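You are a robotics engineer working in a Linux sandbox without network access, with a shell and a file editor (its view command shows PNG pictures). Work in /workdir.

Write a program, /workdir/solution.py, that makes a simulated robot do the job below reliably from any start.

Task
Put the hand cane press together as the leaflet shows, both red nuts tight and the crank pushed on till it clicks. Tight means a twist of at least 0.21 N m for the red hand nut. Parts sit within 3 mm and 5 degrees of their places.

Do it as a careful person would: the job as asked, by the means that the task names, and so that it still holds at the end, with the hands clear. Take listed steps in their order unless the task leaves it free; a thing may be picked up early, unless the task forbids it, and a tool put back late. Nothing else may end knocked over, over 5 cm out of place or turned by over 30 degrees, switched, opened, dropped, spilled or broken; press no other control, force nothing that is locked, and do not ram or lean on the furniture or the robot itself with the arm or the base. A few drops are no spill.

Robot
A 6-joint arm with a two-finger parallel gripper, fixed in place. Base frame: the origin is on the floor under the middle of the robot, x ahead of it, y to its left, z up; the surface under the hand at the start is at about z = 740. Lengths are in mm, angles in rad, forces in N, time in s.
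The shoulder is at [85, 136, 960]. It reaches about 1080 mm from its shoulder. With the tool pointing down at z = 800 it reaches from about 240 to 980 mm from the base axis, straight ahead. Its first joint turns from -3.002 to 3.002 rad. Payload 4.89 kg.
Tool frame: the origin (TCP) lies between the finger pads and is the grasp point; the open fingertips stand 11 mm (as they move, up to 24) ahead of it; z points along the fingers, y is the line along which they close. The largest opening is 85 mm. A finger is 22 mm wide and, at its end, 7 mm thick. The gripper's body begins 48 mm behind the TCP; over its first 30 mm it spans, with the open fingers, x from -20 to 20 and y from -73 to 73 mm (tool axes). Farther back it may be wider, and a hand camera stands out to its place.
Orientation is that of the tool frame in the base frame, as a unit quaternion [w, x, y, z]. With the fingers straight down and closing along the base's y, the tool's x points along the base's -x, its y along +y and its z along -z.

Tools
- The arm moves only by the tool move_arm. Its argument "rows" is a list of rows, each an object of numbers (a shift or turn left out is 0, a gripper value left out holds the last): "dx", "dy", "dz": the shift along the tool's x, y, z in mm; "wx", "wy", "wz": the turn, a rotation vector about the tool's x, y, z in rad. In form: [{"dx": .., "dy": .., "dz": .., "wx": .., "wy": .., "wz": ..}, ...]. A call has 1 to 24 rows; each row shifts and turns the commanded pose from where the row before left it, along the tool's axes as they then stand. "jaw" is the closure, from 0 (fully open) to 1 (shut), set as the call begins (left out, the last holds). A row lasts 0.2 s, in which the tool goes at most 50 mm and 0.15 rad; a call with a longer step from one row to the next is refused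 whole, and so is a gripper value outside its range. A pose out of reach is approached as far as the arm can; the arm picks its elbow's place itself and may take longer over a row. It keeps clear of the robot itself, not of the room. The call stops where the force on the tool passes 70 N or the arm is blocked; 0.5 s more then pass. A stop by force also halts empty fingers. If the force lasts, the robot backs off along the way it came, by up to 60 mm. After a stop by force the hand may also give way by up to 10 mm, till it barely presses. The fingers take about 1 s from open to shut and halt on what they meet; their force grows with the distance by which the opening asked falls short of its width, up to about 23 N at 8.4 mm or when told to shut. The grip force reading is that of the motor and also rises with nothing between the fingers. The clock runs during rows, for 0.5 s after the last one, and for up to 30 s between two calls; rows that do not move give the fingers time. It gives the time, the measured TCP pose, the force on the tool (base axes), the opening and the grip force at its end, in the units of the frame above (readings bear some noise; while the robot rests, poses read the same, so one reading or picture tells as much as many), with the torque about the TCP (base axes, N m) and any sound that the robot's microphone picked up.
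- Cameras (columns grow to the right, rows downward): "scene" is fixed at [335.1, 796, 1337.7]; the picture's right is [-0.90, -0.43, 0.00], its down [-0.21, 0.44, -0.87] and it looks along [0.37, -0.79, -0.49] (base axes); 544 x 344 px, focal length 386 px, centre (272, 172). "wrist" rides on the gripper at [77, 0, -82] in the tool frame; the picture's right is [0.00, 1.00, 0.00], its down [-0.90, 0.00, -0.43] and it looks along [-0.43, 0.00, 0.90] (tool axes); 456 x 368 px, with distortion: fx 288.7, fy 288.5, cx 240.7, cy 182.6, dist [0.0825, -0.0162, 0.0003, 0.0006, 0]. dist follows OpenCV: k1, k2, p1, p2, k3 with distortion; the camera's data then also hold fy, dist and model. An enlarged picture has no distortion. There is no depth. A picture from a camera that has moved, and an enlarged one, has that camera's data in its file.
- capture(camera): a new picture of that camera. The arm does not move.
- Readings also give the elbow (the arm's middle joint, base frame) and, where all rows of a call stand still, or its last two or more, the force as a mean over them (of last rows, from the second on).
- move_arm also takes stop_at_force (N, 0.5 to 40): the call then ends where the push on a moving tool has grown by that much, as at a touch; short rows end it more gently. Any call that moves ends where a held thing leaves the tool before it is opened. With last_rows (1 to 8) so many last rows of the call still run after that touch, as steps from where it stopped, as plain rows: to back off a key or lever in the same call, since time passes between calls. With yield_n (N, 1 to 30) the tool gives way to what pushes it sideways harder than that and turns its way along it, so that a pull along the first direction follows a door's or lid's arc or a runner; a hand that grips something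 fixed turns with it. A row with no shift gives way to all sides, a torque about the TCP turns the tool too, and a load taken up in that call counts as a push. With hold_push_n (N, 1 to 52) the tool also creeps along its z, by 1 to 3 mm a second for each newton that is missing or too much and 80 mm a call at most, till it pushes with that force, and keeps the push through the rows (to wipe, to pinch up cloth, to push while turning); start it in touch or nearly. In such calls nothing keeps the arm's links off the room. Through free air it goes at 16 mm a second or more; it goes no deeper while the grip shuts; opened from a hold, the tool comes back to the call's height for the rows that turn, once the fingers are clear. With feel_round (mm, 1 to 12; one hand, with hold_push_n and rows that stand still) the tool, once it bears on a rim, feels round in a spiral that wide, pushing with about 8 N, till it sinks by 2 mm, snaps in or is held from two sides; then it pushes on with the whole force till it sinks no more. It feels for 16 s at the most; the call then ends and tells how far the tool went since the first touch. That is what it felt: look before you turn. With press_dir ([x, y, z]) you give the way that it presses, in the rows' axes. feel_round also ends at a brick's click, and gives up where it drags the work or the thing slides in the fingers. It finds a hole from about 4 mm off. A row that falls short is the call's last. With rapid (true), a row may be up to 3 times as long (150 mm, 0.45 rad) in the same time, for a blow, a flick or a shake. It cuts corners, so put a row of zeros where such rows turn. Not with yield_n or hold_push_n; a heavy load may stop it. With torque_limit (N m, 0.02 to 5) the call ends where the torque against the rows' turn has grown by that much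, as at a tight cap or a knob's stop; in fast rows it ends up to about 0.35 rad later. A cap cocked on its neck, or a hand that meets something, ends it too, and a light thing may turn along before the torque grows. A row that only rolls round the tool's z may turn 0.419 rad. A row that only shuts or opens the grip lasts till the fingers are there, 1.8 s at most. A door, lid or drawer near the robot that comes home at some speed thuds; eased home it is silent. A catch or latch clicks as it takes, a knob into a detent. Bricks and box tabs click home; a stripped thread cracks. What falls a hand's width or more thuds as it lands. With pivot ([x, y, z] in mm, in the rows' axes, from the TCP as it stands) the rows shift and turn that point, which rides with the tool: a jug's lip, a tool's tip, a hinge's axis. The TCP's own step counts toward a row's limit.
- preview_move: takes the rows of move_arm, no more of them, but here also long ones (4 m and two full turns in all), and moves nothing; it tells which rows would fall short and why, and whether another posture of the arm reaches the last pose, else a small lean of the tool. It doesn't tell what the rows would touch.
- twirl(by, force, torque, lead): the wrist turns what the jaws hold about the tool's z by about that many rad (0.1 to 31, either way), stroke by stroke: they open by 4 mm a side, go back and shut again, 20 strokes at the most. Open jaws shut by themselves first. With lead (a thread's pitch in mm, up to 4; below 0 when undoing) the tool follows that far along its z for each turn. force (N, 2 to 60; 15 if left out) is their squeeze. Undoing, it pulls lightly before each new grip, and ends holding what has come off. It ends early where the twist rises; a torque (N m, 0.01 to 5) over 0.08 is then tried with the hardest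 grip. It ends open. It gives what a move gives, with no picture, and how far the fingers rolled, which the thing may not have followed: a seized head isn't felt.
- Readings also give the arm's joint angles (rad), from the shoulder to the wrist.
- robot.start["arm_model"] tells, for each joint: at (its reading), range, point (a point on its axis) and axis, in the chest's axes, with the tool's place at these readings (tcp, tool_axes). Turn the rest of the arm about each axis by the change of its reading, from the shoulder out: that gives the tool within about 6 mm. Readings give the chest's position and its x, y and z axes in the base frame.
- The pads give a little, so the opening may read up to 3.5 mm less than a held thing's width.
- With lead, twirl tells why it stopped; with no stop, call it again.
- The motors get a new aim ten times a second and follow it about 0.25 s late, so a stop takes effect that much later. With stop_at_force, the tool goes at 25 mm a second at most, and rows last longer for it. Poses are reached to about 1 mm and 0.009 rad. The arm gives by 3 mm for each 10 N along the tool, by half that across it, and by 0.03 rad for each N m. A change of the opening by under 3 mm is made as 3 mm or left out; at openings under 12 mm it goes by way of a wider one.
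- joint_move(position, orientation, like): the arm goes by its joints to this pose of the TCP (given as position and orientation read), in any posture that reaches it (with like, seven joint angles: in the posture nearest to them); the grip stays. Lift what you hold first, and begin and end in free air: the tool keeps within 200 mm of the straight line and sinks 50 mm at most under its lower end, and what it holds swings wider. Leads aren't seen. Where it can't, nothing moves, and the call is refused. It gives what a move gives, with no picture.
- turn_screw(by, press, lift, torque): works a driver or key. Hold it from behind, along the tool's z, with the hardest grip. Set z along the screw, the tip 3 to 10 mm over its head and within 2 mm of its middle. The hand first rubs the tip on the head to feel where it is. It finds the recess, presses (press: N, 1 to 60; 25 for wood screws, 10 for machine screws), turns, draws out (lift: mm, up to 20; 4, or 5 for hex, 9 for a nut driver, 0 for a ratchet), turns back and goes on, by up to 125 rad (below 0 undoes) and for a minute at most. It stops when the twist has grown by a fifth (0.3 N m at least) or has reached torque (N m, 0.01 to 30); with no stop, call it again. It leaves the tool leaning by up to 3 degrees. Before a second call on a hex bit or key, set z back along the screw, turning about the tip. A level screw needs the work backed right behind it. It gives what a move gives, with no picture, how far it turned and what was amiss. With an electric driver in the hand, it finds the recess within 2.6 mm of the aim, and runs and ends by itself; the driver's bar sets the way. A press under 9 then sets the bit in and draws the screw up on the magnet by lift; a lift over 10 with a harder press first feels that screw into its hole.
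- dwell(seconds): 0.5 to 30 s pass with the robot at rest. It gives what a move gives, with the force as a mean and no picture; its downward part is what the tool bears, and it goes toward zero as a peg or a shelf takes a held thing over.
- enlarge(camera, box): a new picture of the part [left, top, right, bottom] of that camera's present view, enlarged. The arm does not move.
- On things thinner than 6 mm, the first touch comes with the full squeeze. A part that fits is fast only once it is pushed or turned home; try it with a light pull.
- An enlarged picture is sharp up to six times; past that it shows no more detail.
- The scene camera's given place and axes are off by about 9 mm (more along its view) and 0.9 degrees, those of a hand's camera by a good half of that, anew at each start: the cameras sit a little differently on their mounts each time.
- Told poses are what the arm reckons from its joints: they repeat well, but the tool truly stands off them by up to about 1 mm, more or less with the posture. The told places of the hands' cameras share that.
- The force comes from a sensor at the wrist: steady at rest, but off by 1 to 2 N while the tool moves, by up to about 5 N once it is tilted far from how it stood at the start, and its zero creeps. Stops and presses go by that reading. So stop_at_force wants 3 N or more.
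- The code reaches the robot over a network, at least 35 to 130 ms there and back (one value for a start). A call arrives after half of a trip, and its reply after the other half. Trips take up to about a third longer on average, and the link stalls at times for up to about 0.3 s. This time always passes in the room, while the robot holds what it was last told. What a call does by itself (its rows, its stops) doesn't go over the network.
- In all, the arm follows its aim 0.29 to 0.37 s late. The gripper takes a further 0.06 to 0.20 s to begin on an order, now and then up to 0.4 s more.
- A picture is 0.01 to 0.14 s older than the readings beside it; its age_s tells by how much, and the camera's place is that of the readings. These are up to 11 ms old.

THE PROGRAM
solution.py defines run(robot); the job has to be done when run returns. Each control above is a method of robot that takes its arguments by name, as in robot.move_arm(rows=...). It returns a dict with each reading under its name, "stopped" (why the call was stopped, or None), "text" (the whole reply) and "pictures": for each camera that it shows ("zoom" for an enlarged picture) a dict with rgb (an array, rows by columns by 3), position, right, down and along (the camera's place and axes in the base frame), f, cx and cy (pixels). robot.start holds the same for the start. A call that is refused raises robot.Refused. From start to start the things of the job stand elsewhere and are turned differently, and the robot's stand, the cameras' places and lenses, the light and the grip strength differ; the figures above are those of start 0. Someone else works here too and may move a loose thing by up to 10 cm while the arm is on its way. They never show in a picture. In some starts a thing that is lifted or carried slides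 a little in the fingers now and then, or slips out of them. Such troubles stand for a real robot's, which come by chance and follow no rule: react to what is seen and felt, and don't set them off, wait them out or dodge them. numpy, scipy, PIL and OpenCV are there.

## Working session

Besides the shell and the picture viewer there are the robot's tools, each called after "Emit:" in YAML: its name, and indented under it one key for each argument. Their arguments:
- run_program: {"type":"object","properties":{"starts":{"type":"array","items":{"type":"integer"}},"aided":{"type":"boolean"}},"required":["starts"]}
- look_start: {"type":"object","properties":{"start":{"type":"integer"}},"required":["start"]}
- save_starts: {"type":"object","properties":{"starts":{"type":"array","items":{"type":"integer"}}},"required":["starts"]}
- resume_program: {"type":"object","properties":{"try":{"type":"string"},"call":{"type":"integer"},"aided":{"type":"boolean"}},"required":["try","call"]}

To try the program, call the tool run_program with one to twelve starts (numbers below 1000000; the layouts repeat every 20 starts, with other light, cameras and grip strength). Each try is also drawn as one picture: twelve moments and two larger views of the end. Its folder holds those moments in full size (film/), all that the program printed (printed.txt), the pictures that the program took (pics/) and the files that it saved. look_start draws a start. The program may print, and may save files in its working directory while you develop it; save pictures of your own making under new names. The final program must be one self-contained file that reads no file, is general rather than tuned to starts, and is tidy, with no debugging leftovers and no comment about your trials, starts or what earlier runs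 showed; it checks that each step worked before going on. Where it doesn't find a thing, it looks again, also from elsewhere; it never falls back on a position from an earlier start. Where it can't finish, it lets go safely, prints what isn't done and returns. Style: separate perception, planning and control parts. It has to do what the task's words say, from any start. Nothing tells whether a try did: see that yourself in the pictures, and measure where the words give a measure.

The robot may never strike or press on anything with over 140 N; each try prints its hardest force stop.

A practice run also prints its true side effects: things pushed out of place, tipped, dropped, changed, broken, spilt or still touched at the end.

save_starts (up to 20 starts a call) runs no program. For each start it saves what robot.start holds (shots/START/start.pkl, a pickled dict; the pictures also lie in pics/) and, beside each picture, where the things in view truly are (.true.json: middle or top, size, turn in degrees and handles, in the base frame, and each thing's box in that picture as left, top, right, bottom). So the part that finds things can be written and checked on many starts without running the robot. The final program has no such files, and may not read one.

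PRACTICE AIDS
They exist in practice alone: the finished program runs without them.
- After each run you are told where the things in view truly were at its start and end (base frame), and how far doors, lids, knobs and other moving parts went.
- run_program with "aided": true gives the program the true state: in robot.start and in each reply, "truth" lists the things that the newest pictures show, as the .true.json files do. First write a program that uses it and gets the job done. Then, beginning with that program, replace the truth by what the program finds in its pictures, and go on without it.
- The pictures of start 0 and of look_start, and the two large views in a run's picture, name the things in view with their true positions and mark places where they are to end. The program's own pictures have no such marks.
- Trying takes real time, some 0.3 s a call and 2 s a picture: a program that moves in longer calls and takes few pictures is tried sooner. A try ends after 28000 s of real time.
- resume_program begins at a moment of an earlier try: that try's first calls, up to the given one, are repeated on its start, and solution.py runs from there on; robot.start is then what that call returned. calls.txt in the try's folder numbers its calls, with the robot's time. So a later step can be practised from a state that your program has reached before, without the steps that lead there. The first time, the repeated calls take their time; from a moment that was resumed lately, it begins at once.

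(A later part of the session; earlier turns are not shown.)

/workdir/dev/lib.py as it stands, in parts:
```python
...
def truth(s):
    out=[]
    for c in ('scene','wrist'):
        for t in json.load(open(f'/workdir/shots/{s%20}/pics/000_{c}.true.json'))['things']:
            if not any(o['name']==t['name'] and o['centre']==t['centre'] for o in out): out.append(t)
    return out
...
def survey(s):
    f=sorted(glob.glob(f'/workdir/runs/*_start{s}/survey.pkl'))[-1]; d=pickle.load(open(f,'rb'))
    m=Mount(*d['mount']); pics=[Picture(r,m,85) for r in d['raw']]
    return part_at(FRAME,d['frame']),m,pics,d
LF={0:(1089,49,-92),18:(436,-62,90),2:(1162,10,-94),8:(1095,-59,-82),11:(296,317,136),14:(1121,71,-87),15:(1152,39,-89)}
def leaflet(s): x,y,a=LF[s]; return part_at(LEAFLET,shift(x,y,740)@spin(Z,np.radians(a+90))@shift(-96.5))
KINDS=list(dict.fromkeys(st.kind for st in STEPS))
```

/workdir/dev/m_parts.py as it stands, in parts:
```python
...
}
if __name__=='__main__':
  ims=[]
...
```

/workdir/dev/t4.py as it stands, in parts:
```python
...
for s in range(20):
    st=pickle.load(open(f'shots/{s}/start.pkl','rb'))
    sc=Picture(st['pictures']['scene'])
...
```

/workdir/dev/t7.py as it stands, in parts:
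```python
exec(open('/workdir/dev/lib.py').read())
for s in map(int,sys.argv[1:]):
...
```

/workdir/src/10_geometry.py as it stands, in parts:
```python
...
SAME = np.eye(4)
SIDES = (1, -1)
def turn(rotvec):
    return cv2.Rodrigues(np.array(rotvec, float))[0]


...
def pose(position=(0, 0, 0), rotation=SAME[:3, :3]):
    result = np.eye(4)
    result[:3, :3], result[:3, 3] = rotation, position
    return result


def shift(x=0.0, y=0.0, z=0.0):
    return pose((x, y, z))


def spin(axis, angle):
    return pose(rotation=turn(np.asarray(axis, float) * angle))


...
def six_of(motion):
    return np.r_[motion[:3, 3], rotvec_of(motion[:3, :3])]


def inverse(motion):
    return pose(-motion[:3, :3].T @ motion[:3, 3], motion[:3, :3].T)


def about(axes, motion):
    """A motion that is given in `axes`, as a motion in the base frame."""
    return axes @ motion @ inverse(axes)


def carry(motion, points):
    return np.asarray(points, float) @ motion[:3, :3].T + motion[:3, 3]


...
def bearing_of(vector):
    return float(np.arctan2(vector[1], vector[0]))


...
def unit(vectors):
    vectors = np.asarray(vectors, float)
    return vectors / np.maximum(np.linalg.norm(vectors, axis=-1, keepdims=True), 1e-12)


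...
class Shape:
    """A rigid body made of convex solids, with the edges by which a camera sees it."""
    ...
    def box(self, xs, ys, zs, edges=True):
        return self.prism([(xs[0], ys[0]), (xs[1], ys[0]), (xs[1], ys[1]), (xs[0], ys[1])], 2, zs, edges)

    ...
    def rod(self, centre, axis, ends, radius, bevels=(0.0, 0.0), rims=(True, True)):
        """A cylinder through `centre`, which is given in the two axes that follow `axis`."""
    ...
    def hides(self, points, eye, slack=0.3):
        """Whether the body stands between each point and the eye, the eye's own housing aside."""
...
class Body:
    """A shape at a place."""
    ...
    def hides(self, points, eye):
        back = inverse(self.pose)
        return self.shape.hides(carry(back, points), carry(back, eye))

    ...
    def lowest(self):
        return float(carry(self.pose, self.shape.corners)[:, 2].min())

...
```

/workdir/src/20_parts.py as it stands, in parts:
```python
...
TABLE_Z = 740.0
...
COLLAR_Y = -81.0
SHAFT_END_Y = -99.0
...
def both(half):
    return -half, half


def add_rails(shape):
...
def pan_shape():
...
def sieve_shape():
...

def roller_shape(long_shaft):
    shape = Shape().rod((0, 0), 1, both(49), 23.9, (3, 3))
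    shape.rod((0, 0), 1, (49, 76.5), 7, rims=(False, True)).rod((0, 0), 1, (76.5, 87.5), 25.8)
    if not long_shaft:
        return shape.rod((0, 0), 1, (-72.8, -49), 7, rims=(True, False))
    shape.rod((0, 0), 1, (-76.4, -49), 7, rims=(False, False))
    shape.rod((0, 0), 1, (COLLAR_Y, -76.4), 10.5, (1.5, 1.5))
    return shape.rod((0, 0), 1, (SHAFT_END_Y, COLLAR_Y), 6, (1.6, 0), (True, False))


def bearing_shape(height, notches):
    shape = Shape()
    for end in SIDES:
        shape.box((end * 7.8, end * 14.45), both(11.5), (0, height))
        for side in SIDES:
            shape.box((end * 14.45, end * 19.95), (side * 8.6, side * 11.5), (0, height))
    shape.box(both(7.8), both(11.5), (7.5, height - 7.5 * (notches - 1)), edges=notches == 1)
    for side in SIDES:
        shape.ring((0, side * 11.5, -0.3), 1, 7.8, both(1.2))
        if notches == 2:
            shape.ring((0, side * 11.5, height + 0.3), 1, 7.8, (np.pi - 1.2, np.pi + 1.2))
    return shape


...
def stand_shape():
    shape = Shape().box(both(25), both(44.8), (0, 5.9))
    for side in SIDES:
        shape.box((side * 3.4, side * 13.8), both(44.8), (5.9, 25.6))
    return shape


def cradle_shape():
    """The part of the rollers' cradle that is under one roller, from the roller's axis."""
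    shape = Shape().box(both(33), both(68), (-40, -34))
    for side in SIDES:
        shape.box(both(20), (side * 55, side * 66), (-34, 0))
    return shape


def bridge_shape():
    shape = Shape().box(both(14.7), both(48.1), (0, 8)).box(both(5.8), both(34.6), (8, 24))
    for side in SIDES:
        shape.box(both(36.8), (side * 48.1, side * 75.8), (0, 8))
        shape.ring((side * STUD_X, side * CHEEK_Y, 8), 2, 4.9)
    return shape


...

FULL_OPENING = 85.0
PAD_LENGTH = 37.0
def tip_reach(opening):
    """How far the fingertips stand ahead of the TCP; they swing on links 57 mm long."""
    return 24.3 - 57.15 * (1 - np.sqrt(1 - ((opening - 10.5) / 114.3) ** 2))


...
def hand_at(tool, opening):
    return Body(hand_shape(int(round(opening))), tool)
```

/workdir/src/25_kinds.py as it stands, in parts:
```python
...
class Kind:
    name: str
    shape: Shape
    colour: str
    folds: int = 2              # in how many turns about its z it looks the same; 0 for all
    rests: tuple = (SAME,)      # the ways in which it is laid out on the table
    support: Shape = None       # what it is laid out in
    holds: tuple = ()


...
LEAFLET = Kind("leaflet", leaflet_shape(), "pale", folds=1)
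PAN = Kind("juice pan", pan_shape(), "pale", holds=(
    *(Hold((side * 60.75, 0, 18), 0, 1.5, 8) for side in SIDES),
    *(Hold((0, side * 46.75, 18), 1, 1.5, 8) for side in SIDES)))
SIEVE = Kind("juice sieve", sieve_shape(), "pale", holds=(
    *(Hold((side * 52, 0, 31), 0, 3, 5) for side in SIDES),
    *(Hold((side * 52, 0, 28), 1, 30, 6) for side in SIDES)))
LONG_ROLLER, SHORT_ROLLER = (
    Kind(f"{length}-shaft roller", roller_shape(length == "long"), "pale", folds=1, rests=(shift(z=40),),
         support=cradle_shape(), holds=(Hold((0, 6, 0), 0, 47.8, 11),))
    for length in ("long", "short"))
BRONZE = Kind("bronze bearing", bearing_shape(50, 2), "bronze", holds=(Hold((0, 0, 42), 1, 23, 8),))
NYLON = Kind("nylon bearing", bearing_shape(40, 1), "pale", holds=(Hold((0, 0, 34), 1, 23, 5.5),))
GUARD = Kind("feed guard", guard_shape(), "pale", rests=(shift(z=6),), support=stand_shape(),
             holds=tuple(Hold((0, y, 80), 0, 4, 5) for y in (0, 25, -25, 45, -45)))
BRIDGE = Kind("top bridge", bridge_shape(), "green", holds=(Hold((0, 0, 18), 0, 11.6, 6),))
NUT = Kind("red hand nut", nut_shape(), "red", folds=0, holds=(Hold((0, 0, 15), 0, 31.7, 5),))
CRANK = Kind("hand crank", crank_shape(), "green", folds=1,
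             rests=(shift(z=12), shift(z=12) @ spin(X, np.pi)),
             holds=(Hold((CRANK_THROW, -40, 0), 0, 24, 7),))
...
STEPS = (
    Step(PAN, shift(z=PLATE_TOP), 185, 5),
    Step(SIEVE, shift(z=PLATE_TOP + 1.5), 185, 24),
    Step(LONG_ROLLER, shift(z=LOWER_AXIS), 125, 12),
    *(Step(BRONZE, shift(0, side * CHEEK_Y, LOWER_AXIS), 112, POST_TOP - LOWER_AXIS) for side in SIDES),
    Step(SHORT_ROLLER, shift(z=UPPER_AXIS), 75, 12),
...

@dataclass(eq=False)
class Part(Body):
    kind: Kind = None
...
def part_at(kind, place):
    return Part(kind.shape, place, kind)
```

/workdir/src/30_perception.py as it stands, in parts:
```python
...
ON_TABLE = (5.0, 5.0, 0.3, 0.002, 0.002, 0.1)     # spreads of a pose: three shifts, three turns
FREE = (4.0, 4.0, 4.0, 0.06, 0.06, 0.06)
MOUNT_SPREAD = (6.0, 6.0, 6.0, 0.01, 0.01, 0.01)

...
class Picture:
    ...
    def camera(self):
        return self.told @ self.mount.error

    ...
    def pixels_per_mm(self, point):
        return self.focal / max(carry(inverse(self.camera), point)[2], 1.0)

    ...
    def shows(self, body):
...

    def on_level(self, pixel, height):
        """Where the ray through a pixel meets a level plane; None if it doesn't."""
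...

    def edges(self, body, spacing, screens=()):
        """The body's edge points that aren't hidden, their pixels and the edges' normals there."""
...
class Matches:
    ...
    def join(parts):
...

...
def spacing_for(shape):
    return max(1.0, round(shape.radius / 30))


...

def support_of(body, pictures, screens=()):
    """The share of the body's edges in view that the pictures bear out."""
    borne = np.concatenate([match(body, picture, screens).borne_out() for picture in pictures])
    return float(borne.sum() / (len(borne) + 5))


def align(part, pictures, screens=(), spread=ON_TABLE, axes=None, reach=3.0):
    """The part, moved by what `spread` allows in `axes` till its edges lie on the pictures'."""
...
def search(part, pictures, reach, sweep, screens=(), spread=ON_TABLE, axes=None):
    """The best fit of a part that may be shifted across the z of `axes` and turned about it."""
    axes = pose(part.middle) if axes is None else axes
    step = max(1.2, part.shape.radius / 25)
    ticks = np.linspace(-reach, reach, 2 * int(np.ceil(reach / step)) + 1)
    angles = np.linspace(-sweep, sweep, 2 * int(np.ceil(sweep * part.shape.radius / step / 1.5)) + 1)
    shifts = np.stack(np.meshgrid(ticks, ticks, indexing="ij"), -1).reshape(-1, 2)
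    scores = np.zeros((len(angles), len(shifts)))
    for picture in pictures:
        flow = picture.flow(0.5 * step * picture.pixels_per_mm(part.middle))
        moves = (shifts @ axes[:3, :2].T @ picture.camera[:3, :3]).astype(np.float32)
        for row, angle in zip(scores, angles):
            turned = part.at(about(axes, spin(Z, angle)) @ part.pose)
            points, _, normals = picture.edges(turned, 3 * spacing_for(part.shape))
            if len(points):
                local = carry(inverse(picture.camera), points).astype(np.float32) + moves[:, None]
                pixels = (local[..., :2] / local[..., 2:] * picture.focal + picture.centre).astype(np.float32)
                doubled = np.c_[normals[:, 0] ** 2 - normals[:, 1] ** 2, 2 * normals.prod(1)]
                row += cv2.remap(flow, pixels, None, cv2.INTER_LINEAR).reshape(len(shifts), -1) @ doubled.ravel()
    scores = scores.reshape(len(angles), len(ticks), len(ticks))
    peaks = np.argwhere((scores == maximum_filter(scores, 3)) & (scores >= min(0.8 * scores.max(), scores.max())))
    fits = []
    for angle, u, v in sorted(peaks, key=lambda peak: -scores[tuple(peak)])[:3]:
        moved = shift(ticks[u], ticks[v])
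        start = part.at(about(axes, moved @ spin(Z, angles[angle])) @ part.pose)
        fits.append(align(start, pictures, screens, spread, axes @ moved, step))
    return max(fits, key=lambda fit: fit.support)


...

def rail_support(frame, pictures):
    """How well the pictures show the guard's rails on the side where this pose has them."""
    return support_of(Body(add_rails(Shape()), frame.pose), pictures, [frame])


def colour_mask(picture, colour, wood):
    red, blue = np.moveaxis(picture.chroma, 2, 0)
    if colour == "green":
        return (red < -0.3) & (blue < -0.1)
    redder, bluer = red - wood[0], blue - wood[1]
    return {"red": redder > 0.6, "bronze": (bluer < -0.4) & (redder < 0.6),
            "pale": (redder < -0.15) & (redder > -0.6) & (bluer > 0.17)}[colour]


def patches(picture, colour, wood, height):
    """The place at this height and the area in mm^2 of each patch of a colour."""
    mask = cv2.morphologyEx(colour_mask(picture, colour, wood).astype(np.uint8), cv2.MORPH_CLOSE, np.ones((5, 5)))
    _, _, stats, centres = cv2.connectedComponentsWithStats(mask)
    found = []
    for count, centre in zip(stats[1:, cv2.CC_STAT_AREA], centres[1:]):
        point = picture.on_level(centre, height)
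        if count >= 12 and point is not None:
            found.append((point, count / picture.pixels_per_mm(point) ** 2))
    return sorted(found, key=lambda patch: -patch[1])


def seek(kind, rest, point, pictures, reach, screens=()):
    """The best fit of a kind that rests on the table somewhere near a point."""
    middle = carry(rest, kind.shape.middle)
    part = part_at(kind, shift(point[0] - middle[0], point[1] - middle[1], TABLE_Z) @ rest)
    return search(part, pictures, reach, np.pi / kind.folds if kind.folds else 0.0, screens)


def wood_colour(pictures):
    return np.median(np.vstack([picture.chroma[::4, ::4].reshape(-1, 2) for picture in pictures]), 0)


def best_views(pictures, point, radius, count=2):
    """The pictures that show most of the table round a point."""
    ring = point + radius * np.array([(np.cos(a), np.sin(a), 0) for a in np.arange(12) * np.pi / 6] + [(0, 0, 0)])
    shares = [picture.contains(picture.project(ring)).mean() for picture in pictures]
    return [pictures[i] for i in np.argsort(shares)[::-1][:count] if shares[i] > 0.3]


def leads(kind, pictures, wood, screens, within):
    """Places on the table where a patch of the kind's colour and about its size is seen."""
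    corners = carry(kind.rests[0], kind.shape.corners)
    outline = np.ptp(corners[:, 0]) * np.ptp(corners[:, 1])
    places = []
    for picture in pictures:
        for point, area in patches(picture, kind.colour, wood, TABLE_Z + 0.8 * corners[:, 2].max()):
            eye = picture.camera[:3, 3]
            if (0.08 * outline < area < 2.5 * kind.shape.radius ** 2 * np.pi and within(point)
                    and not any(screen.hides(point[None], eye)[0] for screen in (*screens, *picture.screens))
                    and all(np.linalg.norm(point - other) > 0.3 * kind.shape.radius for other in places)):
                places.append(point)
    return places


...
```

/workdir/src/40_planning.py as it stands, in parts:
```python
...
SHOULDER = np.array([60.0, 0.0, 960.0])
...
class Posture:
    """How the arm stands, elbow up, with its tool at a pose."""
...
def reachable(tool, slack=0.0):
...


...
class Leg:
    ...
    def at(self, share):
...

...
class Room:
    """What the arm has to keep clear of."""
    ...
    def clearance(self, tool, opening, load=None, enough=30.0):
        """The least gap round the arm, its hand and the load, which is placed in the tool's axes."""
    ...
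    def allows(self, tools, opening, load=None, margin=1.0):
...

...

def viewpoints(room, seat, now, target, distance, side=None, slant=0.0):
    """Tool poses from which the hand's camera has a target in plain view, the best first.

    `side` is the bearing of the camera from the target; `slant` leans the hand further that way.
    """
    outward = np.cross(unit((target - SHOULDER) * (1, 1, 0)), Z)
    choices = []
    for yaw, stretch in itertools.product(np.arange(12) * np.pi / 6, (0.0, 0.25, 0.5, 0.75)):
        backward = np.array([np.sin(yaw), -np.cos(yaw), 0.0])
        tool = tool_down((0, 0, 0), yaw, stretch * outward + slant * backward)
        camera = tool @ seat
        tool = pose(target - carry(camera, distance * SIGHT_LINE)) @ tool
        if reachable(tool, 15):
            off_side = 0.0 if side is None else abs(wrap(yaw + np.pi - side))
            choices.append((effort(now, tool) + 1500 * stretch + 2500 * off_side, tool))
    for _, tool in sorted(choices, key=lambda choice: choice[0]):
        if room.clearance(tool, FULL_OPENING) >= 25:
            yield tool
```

```bash
cd /workdir && python3 - <<'E'
s=open('src/30_perception.py').read()
old=s[s.index("        moves = (shifts @"):s.index("    scores = scores.reshape")]
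new='''        to_pixels = np.array([[picture.focal, 0, 0], [0, picture.focal, 0], [*picture.centre, 1]])
        moves = (shifts @ axes[:3, :2].T @ picture.camera[:3, :3] @ to_pixels).T.astype(np.float32)
        for row, angle in zip(scores, angles):
            turned = part.at(about(axes, spin(Z, angle)) @ part.pose)
            points, _, normals = picture.edges(turned, 3 * spacing_for(part.shape))
            if len(points):
                local = (carry(inverse(picture.camera), points) @ to_pixels).T.astype(np.float32)
                u, v, depth = (np.add.outer(move, start) for move, start in zip(moves, local))
                doubled = np.c_[normals[:, 0] ** 2 - normals[:, 1] ** 2, 2 * normals.prod(1)].astype(np.float32)
                row += cv2.remap(flow, u / depth, v / depth, cv2.INTER_NEAREST).reshape(len(row), -1) @ doubled.ravel()
'''
s=s.replace(old,new)
old=s[s.index("def colour_mask"):s.index("def seek")]
new='''def colour_mask(picture, colour, wood):
    redder, bluer = np.moveaxis(picture.chroma - wood, 2, 0)
    return {"green": (redder < -0.38) & (bluer < 0.2),
            "red": (redder > -0.02) & (redder + 2 * bluer > 0.42),
            "bronze": (bluer < -0.4) & (redder < 0.6),
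            "pale": (redder < -0.13) & (redder > -0.38) & (bluer > 0.13),
            "wood": (abs(redder + 0.7 * bluer) < 0.12) & (abs(bluer) < 0.3)}[colour]


@dataclass
class Patch:
    """A patch of one colour in a picture."""
    picture: Picture
    colour: str
    pixel: np.ndarray
    area: float         # in mm^2, were it on the table
    on_wood: float      # the share of wood round it

    def place(self, height):
        return self.picture.on_level(self.pixel, TABLE_Z + height)


def patches(picture, colour, wood=WOOD):
    """The patches of a colour, the largest first."""
    mask = cv2.morphologyEx(colour_mask(picture, colour, wood).astype(np.uint8), cv2.MORPH_CLOSE, np.ones((5, 5)))
    _, labels, stats, centres = cv2.connectedComponentsWithStats(mask)
    timber, found = colour_mask(picture, "wood", wood), []
    for label in np.flatnonzero(stats[:, cv2.CC_STAT_AREA] >= 15):
        point = picture.on_level(centres[label], TABLE_Z)
        if label and point is not None:
            ring = (cv2.dilate((labels == label).astype(np.uint8), np.ones((25, 25))) > 0) & (labels != label)
            area = stats[label, cv2.CC_STAT_AREA] / picture.pixels_per_mm(point) ** 2
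            found.append(Patch(picture, colour, centres[label], area, timber[ring].sum() / (ring.sum() + 1)))
    return sorted(found, key=lambda patch: -patch.area)


'''
s=s.replace(old,new)
s=s.replace("MOUNT_SPREAD =","WOOD = np.array([0.23, -0.25])                    # the chroma of bare wood in white light\nMOUNT_SPREAD =")
s=s[:s.index("def leads(")].rstrip()+"\n"
open('src/30_perception.py','w').write(s)
E
cat > dev/t8.py <<'E'
exec(open('/workdir/dev/lib.py').read())
print([ (s,[round(p.area/1000) for p in patches(Picture(pickle.load(open(f'shots/{s}/start.pkl','rb'))['pictures']['scene']),'green') if np.linalg.norm(p.place(50)-SHOULDER)<1100][:2]) for s in range(20)])
for s in LF:
    fr,m,pics,d=survey(s); wood=wood_colour(pics[6:14]); o=[]; T=truth(s); lf=leaflet(s); got={}; junk=[]
    for p in pics[6:14]:
        for c in ('green','red','bronze','pale'):
            for q in patches(p,c,wood):
                g=q.place(0); w=carry(inverse(fr.pose),g)
                if abs(w[0])>350 or abs(w[1])>600 or any(b.hides(g[None],p.camera[:3,3])[0] for b in (fr,lf,*p.screens)): continue
                ds=[np.linalg.norm(q.place(t['foot_top_z'][1]-745)[:2]-t['centre'][:2])/(max(t['size'])/2+10) for t in T]; i=int(np.argmin(ds))
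                k=[k for k in KINDS if k.name==T[i]['name']][0]
                if ds[i]<1:
                    if k.colour==c and q.area>got.get(i,(0,))[0]: got[i]=(round(q.area),round(q.on_wood*10))
                elif q.area>60 and q.on_wood>0.3: junk.append(f"{c[0]}{round(q.area)}/{round(q.on_wood*10)}@{w[0]:.0f},{w[1]:.0f}")
    print(s,' '.join(f"{t['name'].split()[-1][:3] if 'bear' not in t['name'] else t['name'][:3]}{got.get(i)}".replace(' ','') for i,t in enumerate(T)),'JUNK',' '.join(junk))
for s in (15,18,2):
    fr,m,pics,d=survey(s); o=[]
    for t in truth(s):
        k=[k for k in KINDS if k.name==t['name']][0]
        if k in (PAN,NUT,NYLON,BRONZE):
            c=np.array(t['centre']); f=seek(k,SAME,c,best_views(pics[6:14],c,30,1),10); o.append((f.middle-c)[:2].round(1).tolist())
    print(s,o,[six_of(inverse(fr.pose)@align(fr,[p],spread=(3,3,3,.0001,.0001,.0001)).pose)[:3].round(1).tolist() for p in pics[:6]])
E
python3 dev/t8.py
```

```text
[(0, [31, 5]), (1, [30, 1]), (2, [28, 3]), (3, [33, 4]), (4, [27, 5]), (5, [32, 5]), (6, [24, 5]), (7, [31, 5]), (8, [27, 3]), (9, [30, 5]), (10, [29, 0]), (11, [27, 6]), (12, [32, 3]), (13, [32, 4]), (14, [30, 5]), (15, [26, 4]), (16, [27, 3]), (17, [26, 3]), (18, [27, 4]), (19, [26, 5])]
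0 pan(14331,10) sie(10387,10) rol(5259,10) rol(5340,10) bro(179,5) nyl(1062,10) bro(1824,9) nyl(1018,10) bri(6855,9) gua(375,10) nut(847,9) nut(841,9) cra(1249,9) JUNK p1903/10@-105,527 p3908/10@234,596 p124/10@114,546Traceback (most recent call last):
  File "/workdir/dev/t8.py", line 11, in <module>
    k=[k for k in KINDS if k.name==T[i]['name']][0]
      ~~~~~~~~~~~~~~~~~~~~~~~~~~~~~~~~~~~~~~~~~~^^^
IndexError: list index out of range
```

```bash
cd /workdir && sed -i "s/if not any(o\['name'\]==t\['name'\] and/if 'stand' not in t['name'] and 'leaflet' not in t['name'] and 'cradle' not in t['name'] and not any(o['name']==t['name'] and/" dev/lib.py && python3 dev/t8.py | tail -n +3
```

```text
18 pan(12958,10) sie(10423,10) rol(5621,10) rol(4736,10) bro(1360,9) nyl(991,10) bro(875,8) nyl(1078,10) bri(7384,9) gua(997,10) nut(853,9) nut(907,9) cra(1240,9) JUNK p1867/10@-100,539 b854/9@-5,590 p1286/10@241,583 p746/10@-86,540 p349/10@108,573
2 pan(13867,10) sie(10838,10) rol(5246,10) rol(4965,10) bro(1063,9) nyl(1094,10) bro(1018,9) nyl(941,10) bri(5832,7) gua(530,8) nut(831,9) nut(898,9) cra(1232,9) JUNK p2157/10@-101,530 p497/10@119,570 p109/10@27,547
8 pan(14684,10) sie(10725,10) rol(5616,10) rol(5330,10) bro(1309,8) nyl(1015,10) bro(1067,9) nyl(1004,10) bri(6263,9) gua(514,10) nut(933,9) nut(941,9) cra(1265,9) JUNK p2064/10@-102,529 p495/10@114,565
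11 pan(12702,10) sie(11166,10) rol(4982,10) rol(4045,10) bro(1546,10) nyl(1081,10) bro(1254,7) nyl(1136,10) bri(6919,9) gua(927,10) nut(867,9) nut(998,6) cra(1173,9) JUNK b1135/10@25,584 p2280/10@-101,537 b1059/10@-1,575 p2339/10@-104,537 p575/10@107,584
14 pan(13352,10) sie(10367,10) rol(5489,10) rol(5423,10) bro(1617,10) nyl(1111,10) bro(1249,8) nyl(1046,10) bri(6868,9) gua(772,9) nut(850,9) nut(919,9) cra(1365,9) JUNK p2280/10@-102,531 p522/10@115,572
15 pan(11112,10) sie(9763,10) rol(6224,10) rol(5383,10) bro(927,9) nyl(968,10) bro(863,9) nyl(1020,9) bri(7316,9) gua(680,10) nut(886,9) nut(969,9) cra(1265,9) JUNK b77/10@-107,-188 b68/9@61,548 p2222/10@-104,534 p766/10@213,583 p495/10@118,577
15 [[-2.2, 0.7], [-0.9, 1.6], [-2.4, 0.6], [-1.3, 0.8], [-0.9, 0.4], [-1.7, 0.6], [-1.4, 2.3]] [[0.3, 0.2, 0.6], [-0.0, -0.1, 0.2], [0.1, 0.0, -0.2], [0.2, -0.2, -0.6], [-0.1, -0.1, -0.3], [-0.0, 0.1, 0.8]]
18 [[-0.9, 2.0], [-1.0, 0.9], [-0.2, 1.5], [-0.2, 1.2], [-0.8, 0.5], [-1.1, 0.4], [-1.9, 1.3]] [[0.1, 0.1, 0.3], [-0.1, -0.1, 0.2], [-0.3, 0.0, -0.7], [-0.2, 0.0, -0.8], [-0.0, -0.0, 0.3], [0.0, 0.1, 0.4]]
2 [[-0.1, 0.0], [-0.1, -1.0], [0.1, -0.8], [2.1, -1.2], [0.7, -1.7], [1.2, -0.5], [0.9, -2.4]] [[-0.3, 0.0, 0.6], [-0.0, -0.2, -0.3], [0.0, -0.0, 0.0], [0.1, 0.1, -0.2], [0.0, -0.4, -0.2], [0.1, 0.0, -0.2]]
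```

```bash
cd /workdir && python3 - <<'E'
s=open('src/20_parts.py').read()
old=s[s.index("def roller_shape"):s.index("def bearing_shape")]
new='''def add_crank_stub(shape):
    shape.rod((0, 0), 1, (COLLAR_Y, -76.4), 10.5, (1.5, 1.5))
    return shape.rod((0, 0), 1, (SHAFT_END_Y, COLLAR_Y), 6, (1.6, 0), (True, False))


def roller_shape(long_shaft):
    shape = Shape().rod((0, 0), 1, both(49), 23.9, (3, 3))
    shape.rod((0, 0), 1, (49, 76.5), 7, rims=(False, True)).rod((0, 0), 1, (76.5, 87.5), 25.8)
    if long_shaft:
        return add_crank_stub(shape.rod((0, 0), 1, (-76.4, -49), 7, rims=(False, False)))
    return shape.rod((0, 0), 1, (-72.8, -49), 7, rims=(True, False))


'''
s=s.replace(old,new)
s=s.replace("FULL_OPENING = 85.0","RAILS = add_rails(Shape())\nCRANK_STUB = add_crank_stub(Shape())\nFULL_OPENING = 85.0")
open('src/20_parts.py','w').write(s)

s=open('src/25_kinds.py').read()
s=s.replace('''    support: Shape = None       # what it is laid out in
    holds: tuple = ()
''','''    seat: Shape = None          # what it is laid out in, in its own axes
    holds: tuple = ()
    patch: tuple = (0, np.inf)  # the area, in mm^2, that its colour may cover in a view from above

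    @property
    def twins(self):
        """The turns about its z after which it is the same part."""
        count = self.folds or 12
        return [spin(Z, 2 * np.pi * i / count) for i in range(count)]
''')
s=s.replace('PAN = Kind("juice pan", pan_shape(), "pale", holds=(','PAN = Kind("juice pan", pan_shape(), "pale", patch=(2500, 25000), holds=(')
s=s.replace('SIEVE = Kind("juice sieve", sieve_shape(), "pale", holds=(','SIEVE = Kind("juice sieve", sieve_shape(), "pale", patch=(2500, 25000), holds=(')
s=s.replace('support=cradle_shape(), holds','seat=cradle_shape(), patch=(1500, 16000), holds')
s=s.replace('"bronze", holds=','"bronze", patch=(60, 4000), holds=').replace('(40, 1), "pale", holds','(40, 1), "pale", patch=(300, 3500), holds')
s=s.replace('support=stand_shape(),','seat=stand_shape(), patch=(60, 14000),')
s=s.replace('bridge_shape(), "green", holds','bridge_shape(), "green", patch=(1000, 12000), holds')
s=s.replace('"red", folds=0, holds','"red", folds=0, patch=(200, 2000), holds').replace('"green", folds=1,','"green", folds=1, patch=(300, 3000),')
s=s.replace('''@dataclass(eq=False)
class Part(Body):''','''KINDS = tuple(dict.fromkeys(step.kind for step in STEPS))


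@dataclass(eq=False)
class Part(Body):''').replace(")\n\n\nKINDS",")\nKINDS")
open('src/25_kinds.py','w').write(s)

s=open('src/20_parts.py').read()
s=s.replace('''    shape = Shape().box(both(25), both(44.8), (0, 5.9))
    for side in SIDES:
        shape.box((side * 3.4, side * 13.8), both(44.8), (5.9, 25.6))''','''    """The guard's stand, from the guard's lower edge."""
    shape = Shape().box(both(25), both(44.8), (-6, -0.1))
    for side in SIDES:
        shape.box((side * 3.4, side * 13.8), both(44.8), (-0.1, 19.6))''')
open('src/20_parts.py','w').write(s)

s=open('src/30_perception.py').read()
old=s[s.index("def rail_support"):s.index("def colour_mask")]
s=s.replace(old,'''def feature_support(feature, part, pictures):
    """How well the pictures show a feature where it would be on the part."""
    return support_of(Body(feature, part.pose), pictures, [part])


''')
s+='''

def plausible(part, pictures):
    """Whether a fit is good enough to be believed; only the crank's stub tells the rollers apart."""
    if part.kind in (LONG_ROLLER, SHORT_ROLLER):
        if (feature_support(CRANK_STUB, part, pictures) > 0.4) != (part.kind is LONG_ROLLER):
            return False
    return part.support > 0.5 and max(picture.shows(part) for picture in pictures) > 0.8


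def recognise(kinds, patch, picture, screens):
    """The part that a patch of colour belongs to, as told by a picture from close by."""
    fits = []
    for kind in kinds:
        if kind.colour == patch.colour and kind.patch[0] < patch.area < kind.patch[1]:
            for rest in kind.rests:
                point = patch.place(0.8 * carry(rest, kind.shape.corners)[:, 2].max())
                fit = seek(kind, rest, point, [picture], 12 + 0.6 * kind.shape.radius, screens)
                fit = align(fit, [picture, patch.picture], screens, (5.0, 5.0, 1.5, *ON_TABLE[3:]), reach=2.0)
                if plausible(fit, [picture]):
                    fits.append(fit)
    return max(fits, key=lambda fit: fit.support + 0.002 * fit.shape.radius, default=None)
'''
open('src/30_perception.py','w').write(s)

s=open('src/40_planning.py').read()
s=s.replace('''        if room.clearance(tool, FULL_OPENING) >= 25:
            yield tool''','''        eye = (tool @ seat)[:3, 3]
        blocked = any(body.hides(target[None], eye)[0] and body.depth(target[None])[0] < -5 for body in screens)
        if not blocked and room.clearance(tool, FULL_OPENING) >= 25:
            yield tool''').replace("target, distance, side=None, slant=0.0):","target, distance, side=None, slant=0.0, screens=()):")
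s+='''

APPROACH = 60.0     # the hand stops this far short of a grasp, to look
LIFT = 35.0
RELEASE = 7.0       # how much wider than the part the fingers open in the press


@dataclass
class Grasp:
    grip: np.ndarray    # the tool, in the part's axes
    width: float
    cost: float
    opening: float = FULL_OPENING


def backed_off(tool, distance):
    return tool @ shift(z=-distance)


def grasps_of(part):
    """All ways to take a part as it lies, the most upright first."""
    down = -part.pose[2, :3]
    grasps = []
    for (rank, hold), tilt, side, twin in itertools.product(
            enumerate(part.kind.holds), np.radians([0, 8, -8, 16, -16, 25, -25, 35, -35, 45, -45, 55, -55]), SIDES,
            [SAME] if part.kind.folds else part.kind.twins[:6]):
        closing = side * twin[:3, hold.closing]
        if abs(closing @ down) < 0.4:
            along = turn(tilt * closing) @ unit(down - closing * (closing @ down))
            grip = pose(hold.centre + along * (hold.depth - tip_reach(hold.width)),
                        np.stack([np.cross(closing, along), closing, along], 1))
            grasps.append(Grasp(grip, hold.width, abs(tilt) + 0.1 * rank))
    return sorted(grasps, key=lambda grasp: grasp.cost)


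def can_take(room, part, grasp):
    """Whether the hand can come to a grasp, shut and lift; notes how wide the fingers may come."""
    tool = part.pose @ grasp.grip
    way_in = [backed_off(tool, distance) for distance in np.linspace(0, APPROACH, 5)]
    if not all(map(reachable, [*way_in, shift(z=LIFT) @ tool])):
        return False
    if not (room.allows([tool, shift(z=LIFT) @ tool], grasp.width) and room.allows(way_in[-1:], FULL_OPENING, margin=4)):
        return False
    for spare in (22, 14, 8):
        grasp.opening = min(FULL_OPENING, grasp.width + spare)
        if room.allows(way_in, grasp.opening, margin=spare / 4) and Room([part], 0).allows(way_in, grasp.opening):
            return True
    return False


def can_fit(room, step, goal, way, grip, width):
    """Whether the hand can bring a part to its place along `way`, let go and leave."""
    tools = [pose(way * distance) @ goal @ grip for distance in np.linspace(0, step.clear, 2 + int(step.clear / 20))]
    return all(reachable(tool, 4) for tool in tools) and room.allows(tools, width + RELEASE)
'''
open('src/40_planning.py','w').write(s)
E
cat > dev/t9.py <<'E'
exec(open('/workdir/dev/lib.py').read())
def true_parts(s,fr=None):
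    P=[]
    for t in truth(s):
        k=[k for k in KINDS if k.name==t['name']][0]; a=np.radians(t['yaw']); c=np.array(t['centre'])
        off={PAN:90,SIEVE:90,BRONZE:90,NYLON:90,GUARD:90,BRIDGE:90,NUT:0,LONG_ROLLER:180,SHORT_ROLLER:180,CRANK:139.4}[k]
        T=spin(Z,a+np.radians(off))@k.rests[0]; m=carry(T,k.shape.middle)
        P.append(part_at(k,shift(c[0]-m[0],c[1]-m[1],740)@T))
    return P
if __name__=='__main__':
  for s in LF:
    fr,m,pics,d=survey(s); P=true_parts(s); lf=leaflet(s); done=[]; o=[]; t0=time.time()
    seats=[Body(p.kind.seat,p.pose) for p in P if p.kind.seat]
    for st in STEPS:
        p=[p for p in P if p.kind is st.kind][0]; P.remove(p)
        room=Room([fr,lf,*P,*done,*seats]); goal=fr.pose@st.goal; res='NOPICK'; way=Z
        if st.kind is CRANK: way=-fr.pose[:3,1]; goals=[goal@spin(Y,a) for a in (np.pi/2,-np.pi/2)]
        else: goals=[goal@t for t in st.kind.twins]
        for g in grasps_of(p):
            if can_take(room,p,g):
                res='NOFIT'
                ok=[G for G in goals if can_fit(room,st,G,way,g.grip,g.width)]
                if ok: res=f"{g.cost:.2f}/{g.opening-g.width:.0f}"; break
        o.append(f"{st.kind.name.split()[0][:2]}{st.kind.name.split()[-1][:2]} {res}".replace('0.00/22','ok')); done.append(p.at(goal))
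    print(s,round(time.time()-t0,1),', '.join(o))
E
python3 dev/t9.py
```

```text
0 0.5 jupa ok, jusi 0.10/22, loro ok, brbe ok, brbe ok, shro ok, nybe ok, nybe ok, fegu NOPICK, tobr ok, renu ok, renu ok, hacr ok
18 2.6 jupa 0.24/22, jusi ok, loro 0.14/22, brbe ok, brbe 0.28/14, shro ok, nybe ok, nybe ok, fegu NOFIT, tobr ok, renu ok, renu 0.61/8, hacr ok
2 1.1 jupa ok, jusi NOFIT, loro ok, brbe ok, brbe ok, shro ok, nybe ok, nybe ok, fegu NOFIT, tobr ok, renu ok, renu ok, hacr NOPICK
8 0.4 jupa ok, jusi ok, loro ok, brbe ok, brbe ok, shro ok, nybe ok, nybe ok, fegu NOPICK, tobr ok, renu 0.14/14, renu ok, hacr ok
11 2.3 jupa 0.10/22, jusi ok, loro 0.28/22, brbe ok, brbe NOPICK, shro ok, nybe ok, nybe ok, fegu NOFIT, tobr ok, renu ok, renu 0.44/14, hacr ok
14 0.9 jupa 0.10/22, jusi NOFIT, loro ok, brbe 0.14/22, brbe ok, shro ok, nybe ok, nybe ok, fegu NOFIT, tobr ok, renu ok, renu ok, hacr ok
15 1.1 jupa NOFIT, jusi NOPICK, loro ok, brbe ok, brbe ok, shro ok, nybe ok, nybe ok, fegu NOFIT, tobr ok, renu ok, renu 0.14/22, hacr NOPICK
```

```bash
cd /workdir && cat > dev/t10.py <<'E'
__name__='x'; exec(open('/workdir/dev/t9.py').read())
def name(b): return getattr(b,'kind',None).name if getattr(b,'kind',None) else 'seat'
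def worst(room,tool,op):
    h=hand_at(tool,op); L=Posture(tool).links
    c=[(h.lowest()-740,'table'),(L[:,2].min()-62-740,'linktable')]+[(h.clearance(b),name(b)) for b in room.bodies]+[(-b.depth(L).max()-62,'link '+name(b)) for b in room.bodies]
    m=min(c); return f"{m[0]:.1f} {m[1]}"
fr,m,pics,d=survey(18); done=[part_at(st.kind,fr.pose@st.goal) for st in STEPS[:8]]; g=part_at(GUARD,fr.pose@STEPS[8].goal)
for G in grasps_of(g)[:2]: print([worst(Room([fr,*done]),shift(z=z)@g.pose@G.grip,11) for z in (0,5,20)])
for s,k,i in ((2,CRANK,0),(15,CRANK,0),(15,SIEVE,0),(11,BRONZE,0),(11,BRONZE,1),(0,GUARD,0),(8,GUARD,0)):
    fr,m,pics,d=survey(s); P=true_parts(s); lf=leaflet(s); p=[p for p in P if p.kind is k][i]
    order=[st.kind for st in STEPS]; room=Room([fr,lf,*[q for q in P if q is not p and order.index(q.kind)>=order.index(k)],*[Body(q.kind.seat,q.pose) for q in P if q.kind.seat]])
    gs=grasps_of(p); r=[g for g in gs if Posture(shift(z=LIFT)@p.pose@g.grip).slack>0]
    print(s,k.name,'best slack',round(max(Posture(p.pose@g.grip).slack for g in gs)),len(r),[(round(g.cost,2),worst(room,p.pose@g.grip,g.width+8),worst(room,backed_off(p.pose@g.grip,60),85)) for g in r[:4]])
E
python3 dev/t10.py; cat > dev/t11.py <<'E'
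exec(open('/workdir/dev/lib.py').read())
for s in range(20):
    o=[]
    for t in truth(s):
        v=np.array(t['centre'][:2])-(60,0); r=np.linalg.norm(v)
        if r>880: o.append(f"{t['name'].split()[-1]} r{r:.0f} rel{(t['yaw']-np.degrees(bearing_of(v))+90)%180-90:.0f}")
    if o: print(s,o)
E
python3 dev/t11.py
```

```text
['0.2 short-shaft roller', '3.0 short-shaft roller', '9.6 short-shaft roller']
['0.2 short-shaft roller', '3.0 short-shaft roller', '9.6 short-shaft roller']
2 hand crank best slack -36 0 []
15 hand crank best slack -14 0 []
15 juice sieve best slack 88 12 [(np.float64(0.14), '2.1 frame', '8.9 frame'), (np.float64(0.24), '-4.0 frame', '-2.6 frame'), (np.float64(0.28), '-1.2 frame', '-1.4 frame'), (np.float64(0.38), '-6.1 frame', '-8.2 frame')]
11 bronze bearing best slack 90 26 [(np.float64(0.0), '20.6 feed guard', '21.7 feed guard'), (np.float64(0.0), '20.6 feed guard', '21.7 feed guard'), (np.float64(0.14), '23.0 feed guard', '24.0 link leaflet'), (np.float64(0.14), '17.9 feed guard', '17.7 feed guard')]
11 bronze bearing best slack 90 26 [(np.float64(0.0), '-7.7 frame', '-13.4 frame'), (np.float64(0.0), '-7.7 frame', '-13.4 frame'), (np.float64(0.14), '-3.5 frame', '-0.1 frame'), (np.float64(0.14), '-9.8 frame', '-9.0 frame')]
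0 feed guard best slack -22 0 []
8 feed guard best slack -41 0 []
0 ['sieve r924 rel-65', 'guard r998 rel70']
2 ['pan r908 rel57', 'sieve r912 rel2', 'guard r979 rel-40', 'crank r928 rel38']
3 ['sieve r894 rel45']
4 ['sieve r952 rel58']
5 ['sieve r979 rel-62', 'guard r928 rel87']
6 ['guard r916 rel-86']
8 ['bearing r903 rel-39', 'guard r989 rel-76']
9 ['sieve r893 rel-69']
11 ['roller r917 rel17', 'bearing r891 rel80', 'bridge r883 rel-31', 'nut r986 rel78']
13 ['sieve r960 rel63']
14 ['pan r919 rel79', 'sieve r1065 rel53', 'bearing r925 rel-30', 'guard r932 rel-68']
15 ['pan r1033 rel-1', 'sieve r935 rel-3', 'guard r911 rel-59', 'crank r905 rel39']
17 ['sieve r991 rel-61', 'bearing r891 rel-64', 'guard r936 rel-29']
19 ['sieve r897 rel78', 'bearing r897 rel-25']
```

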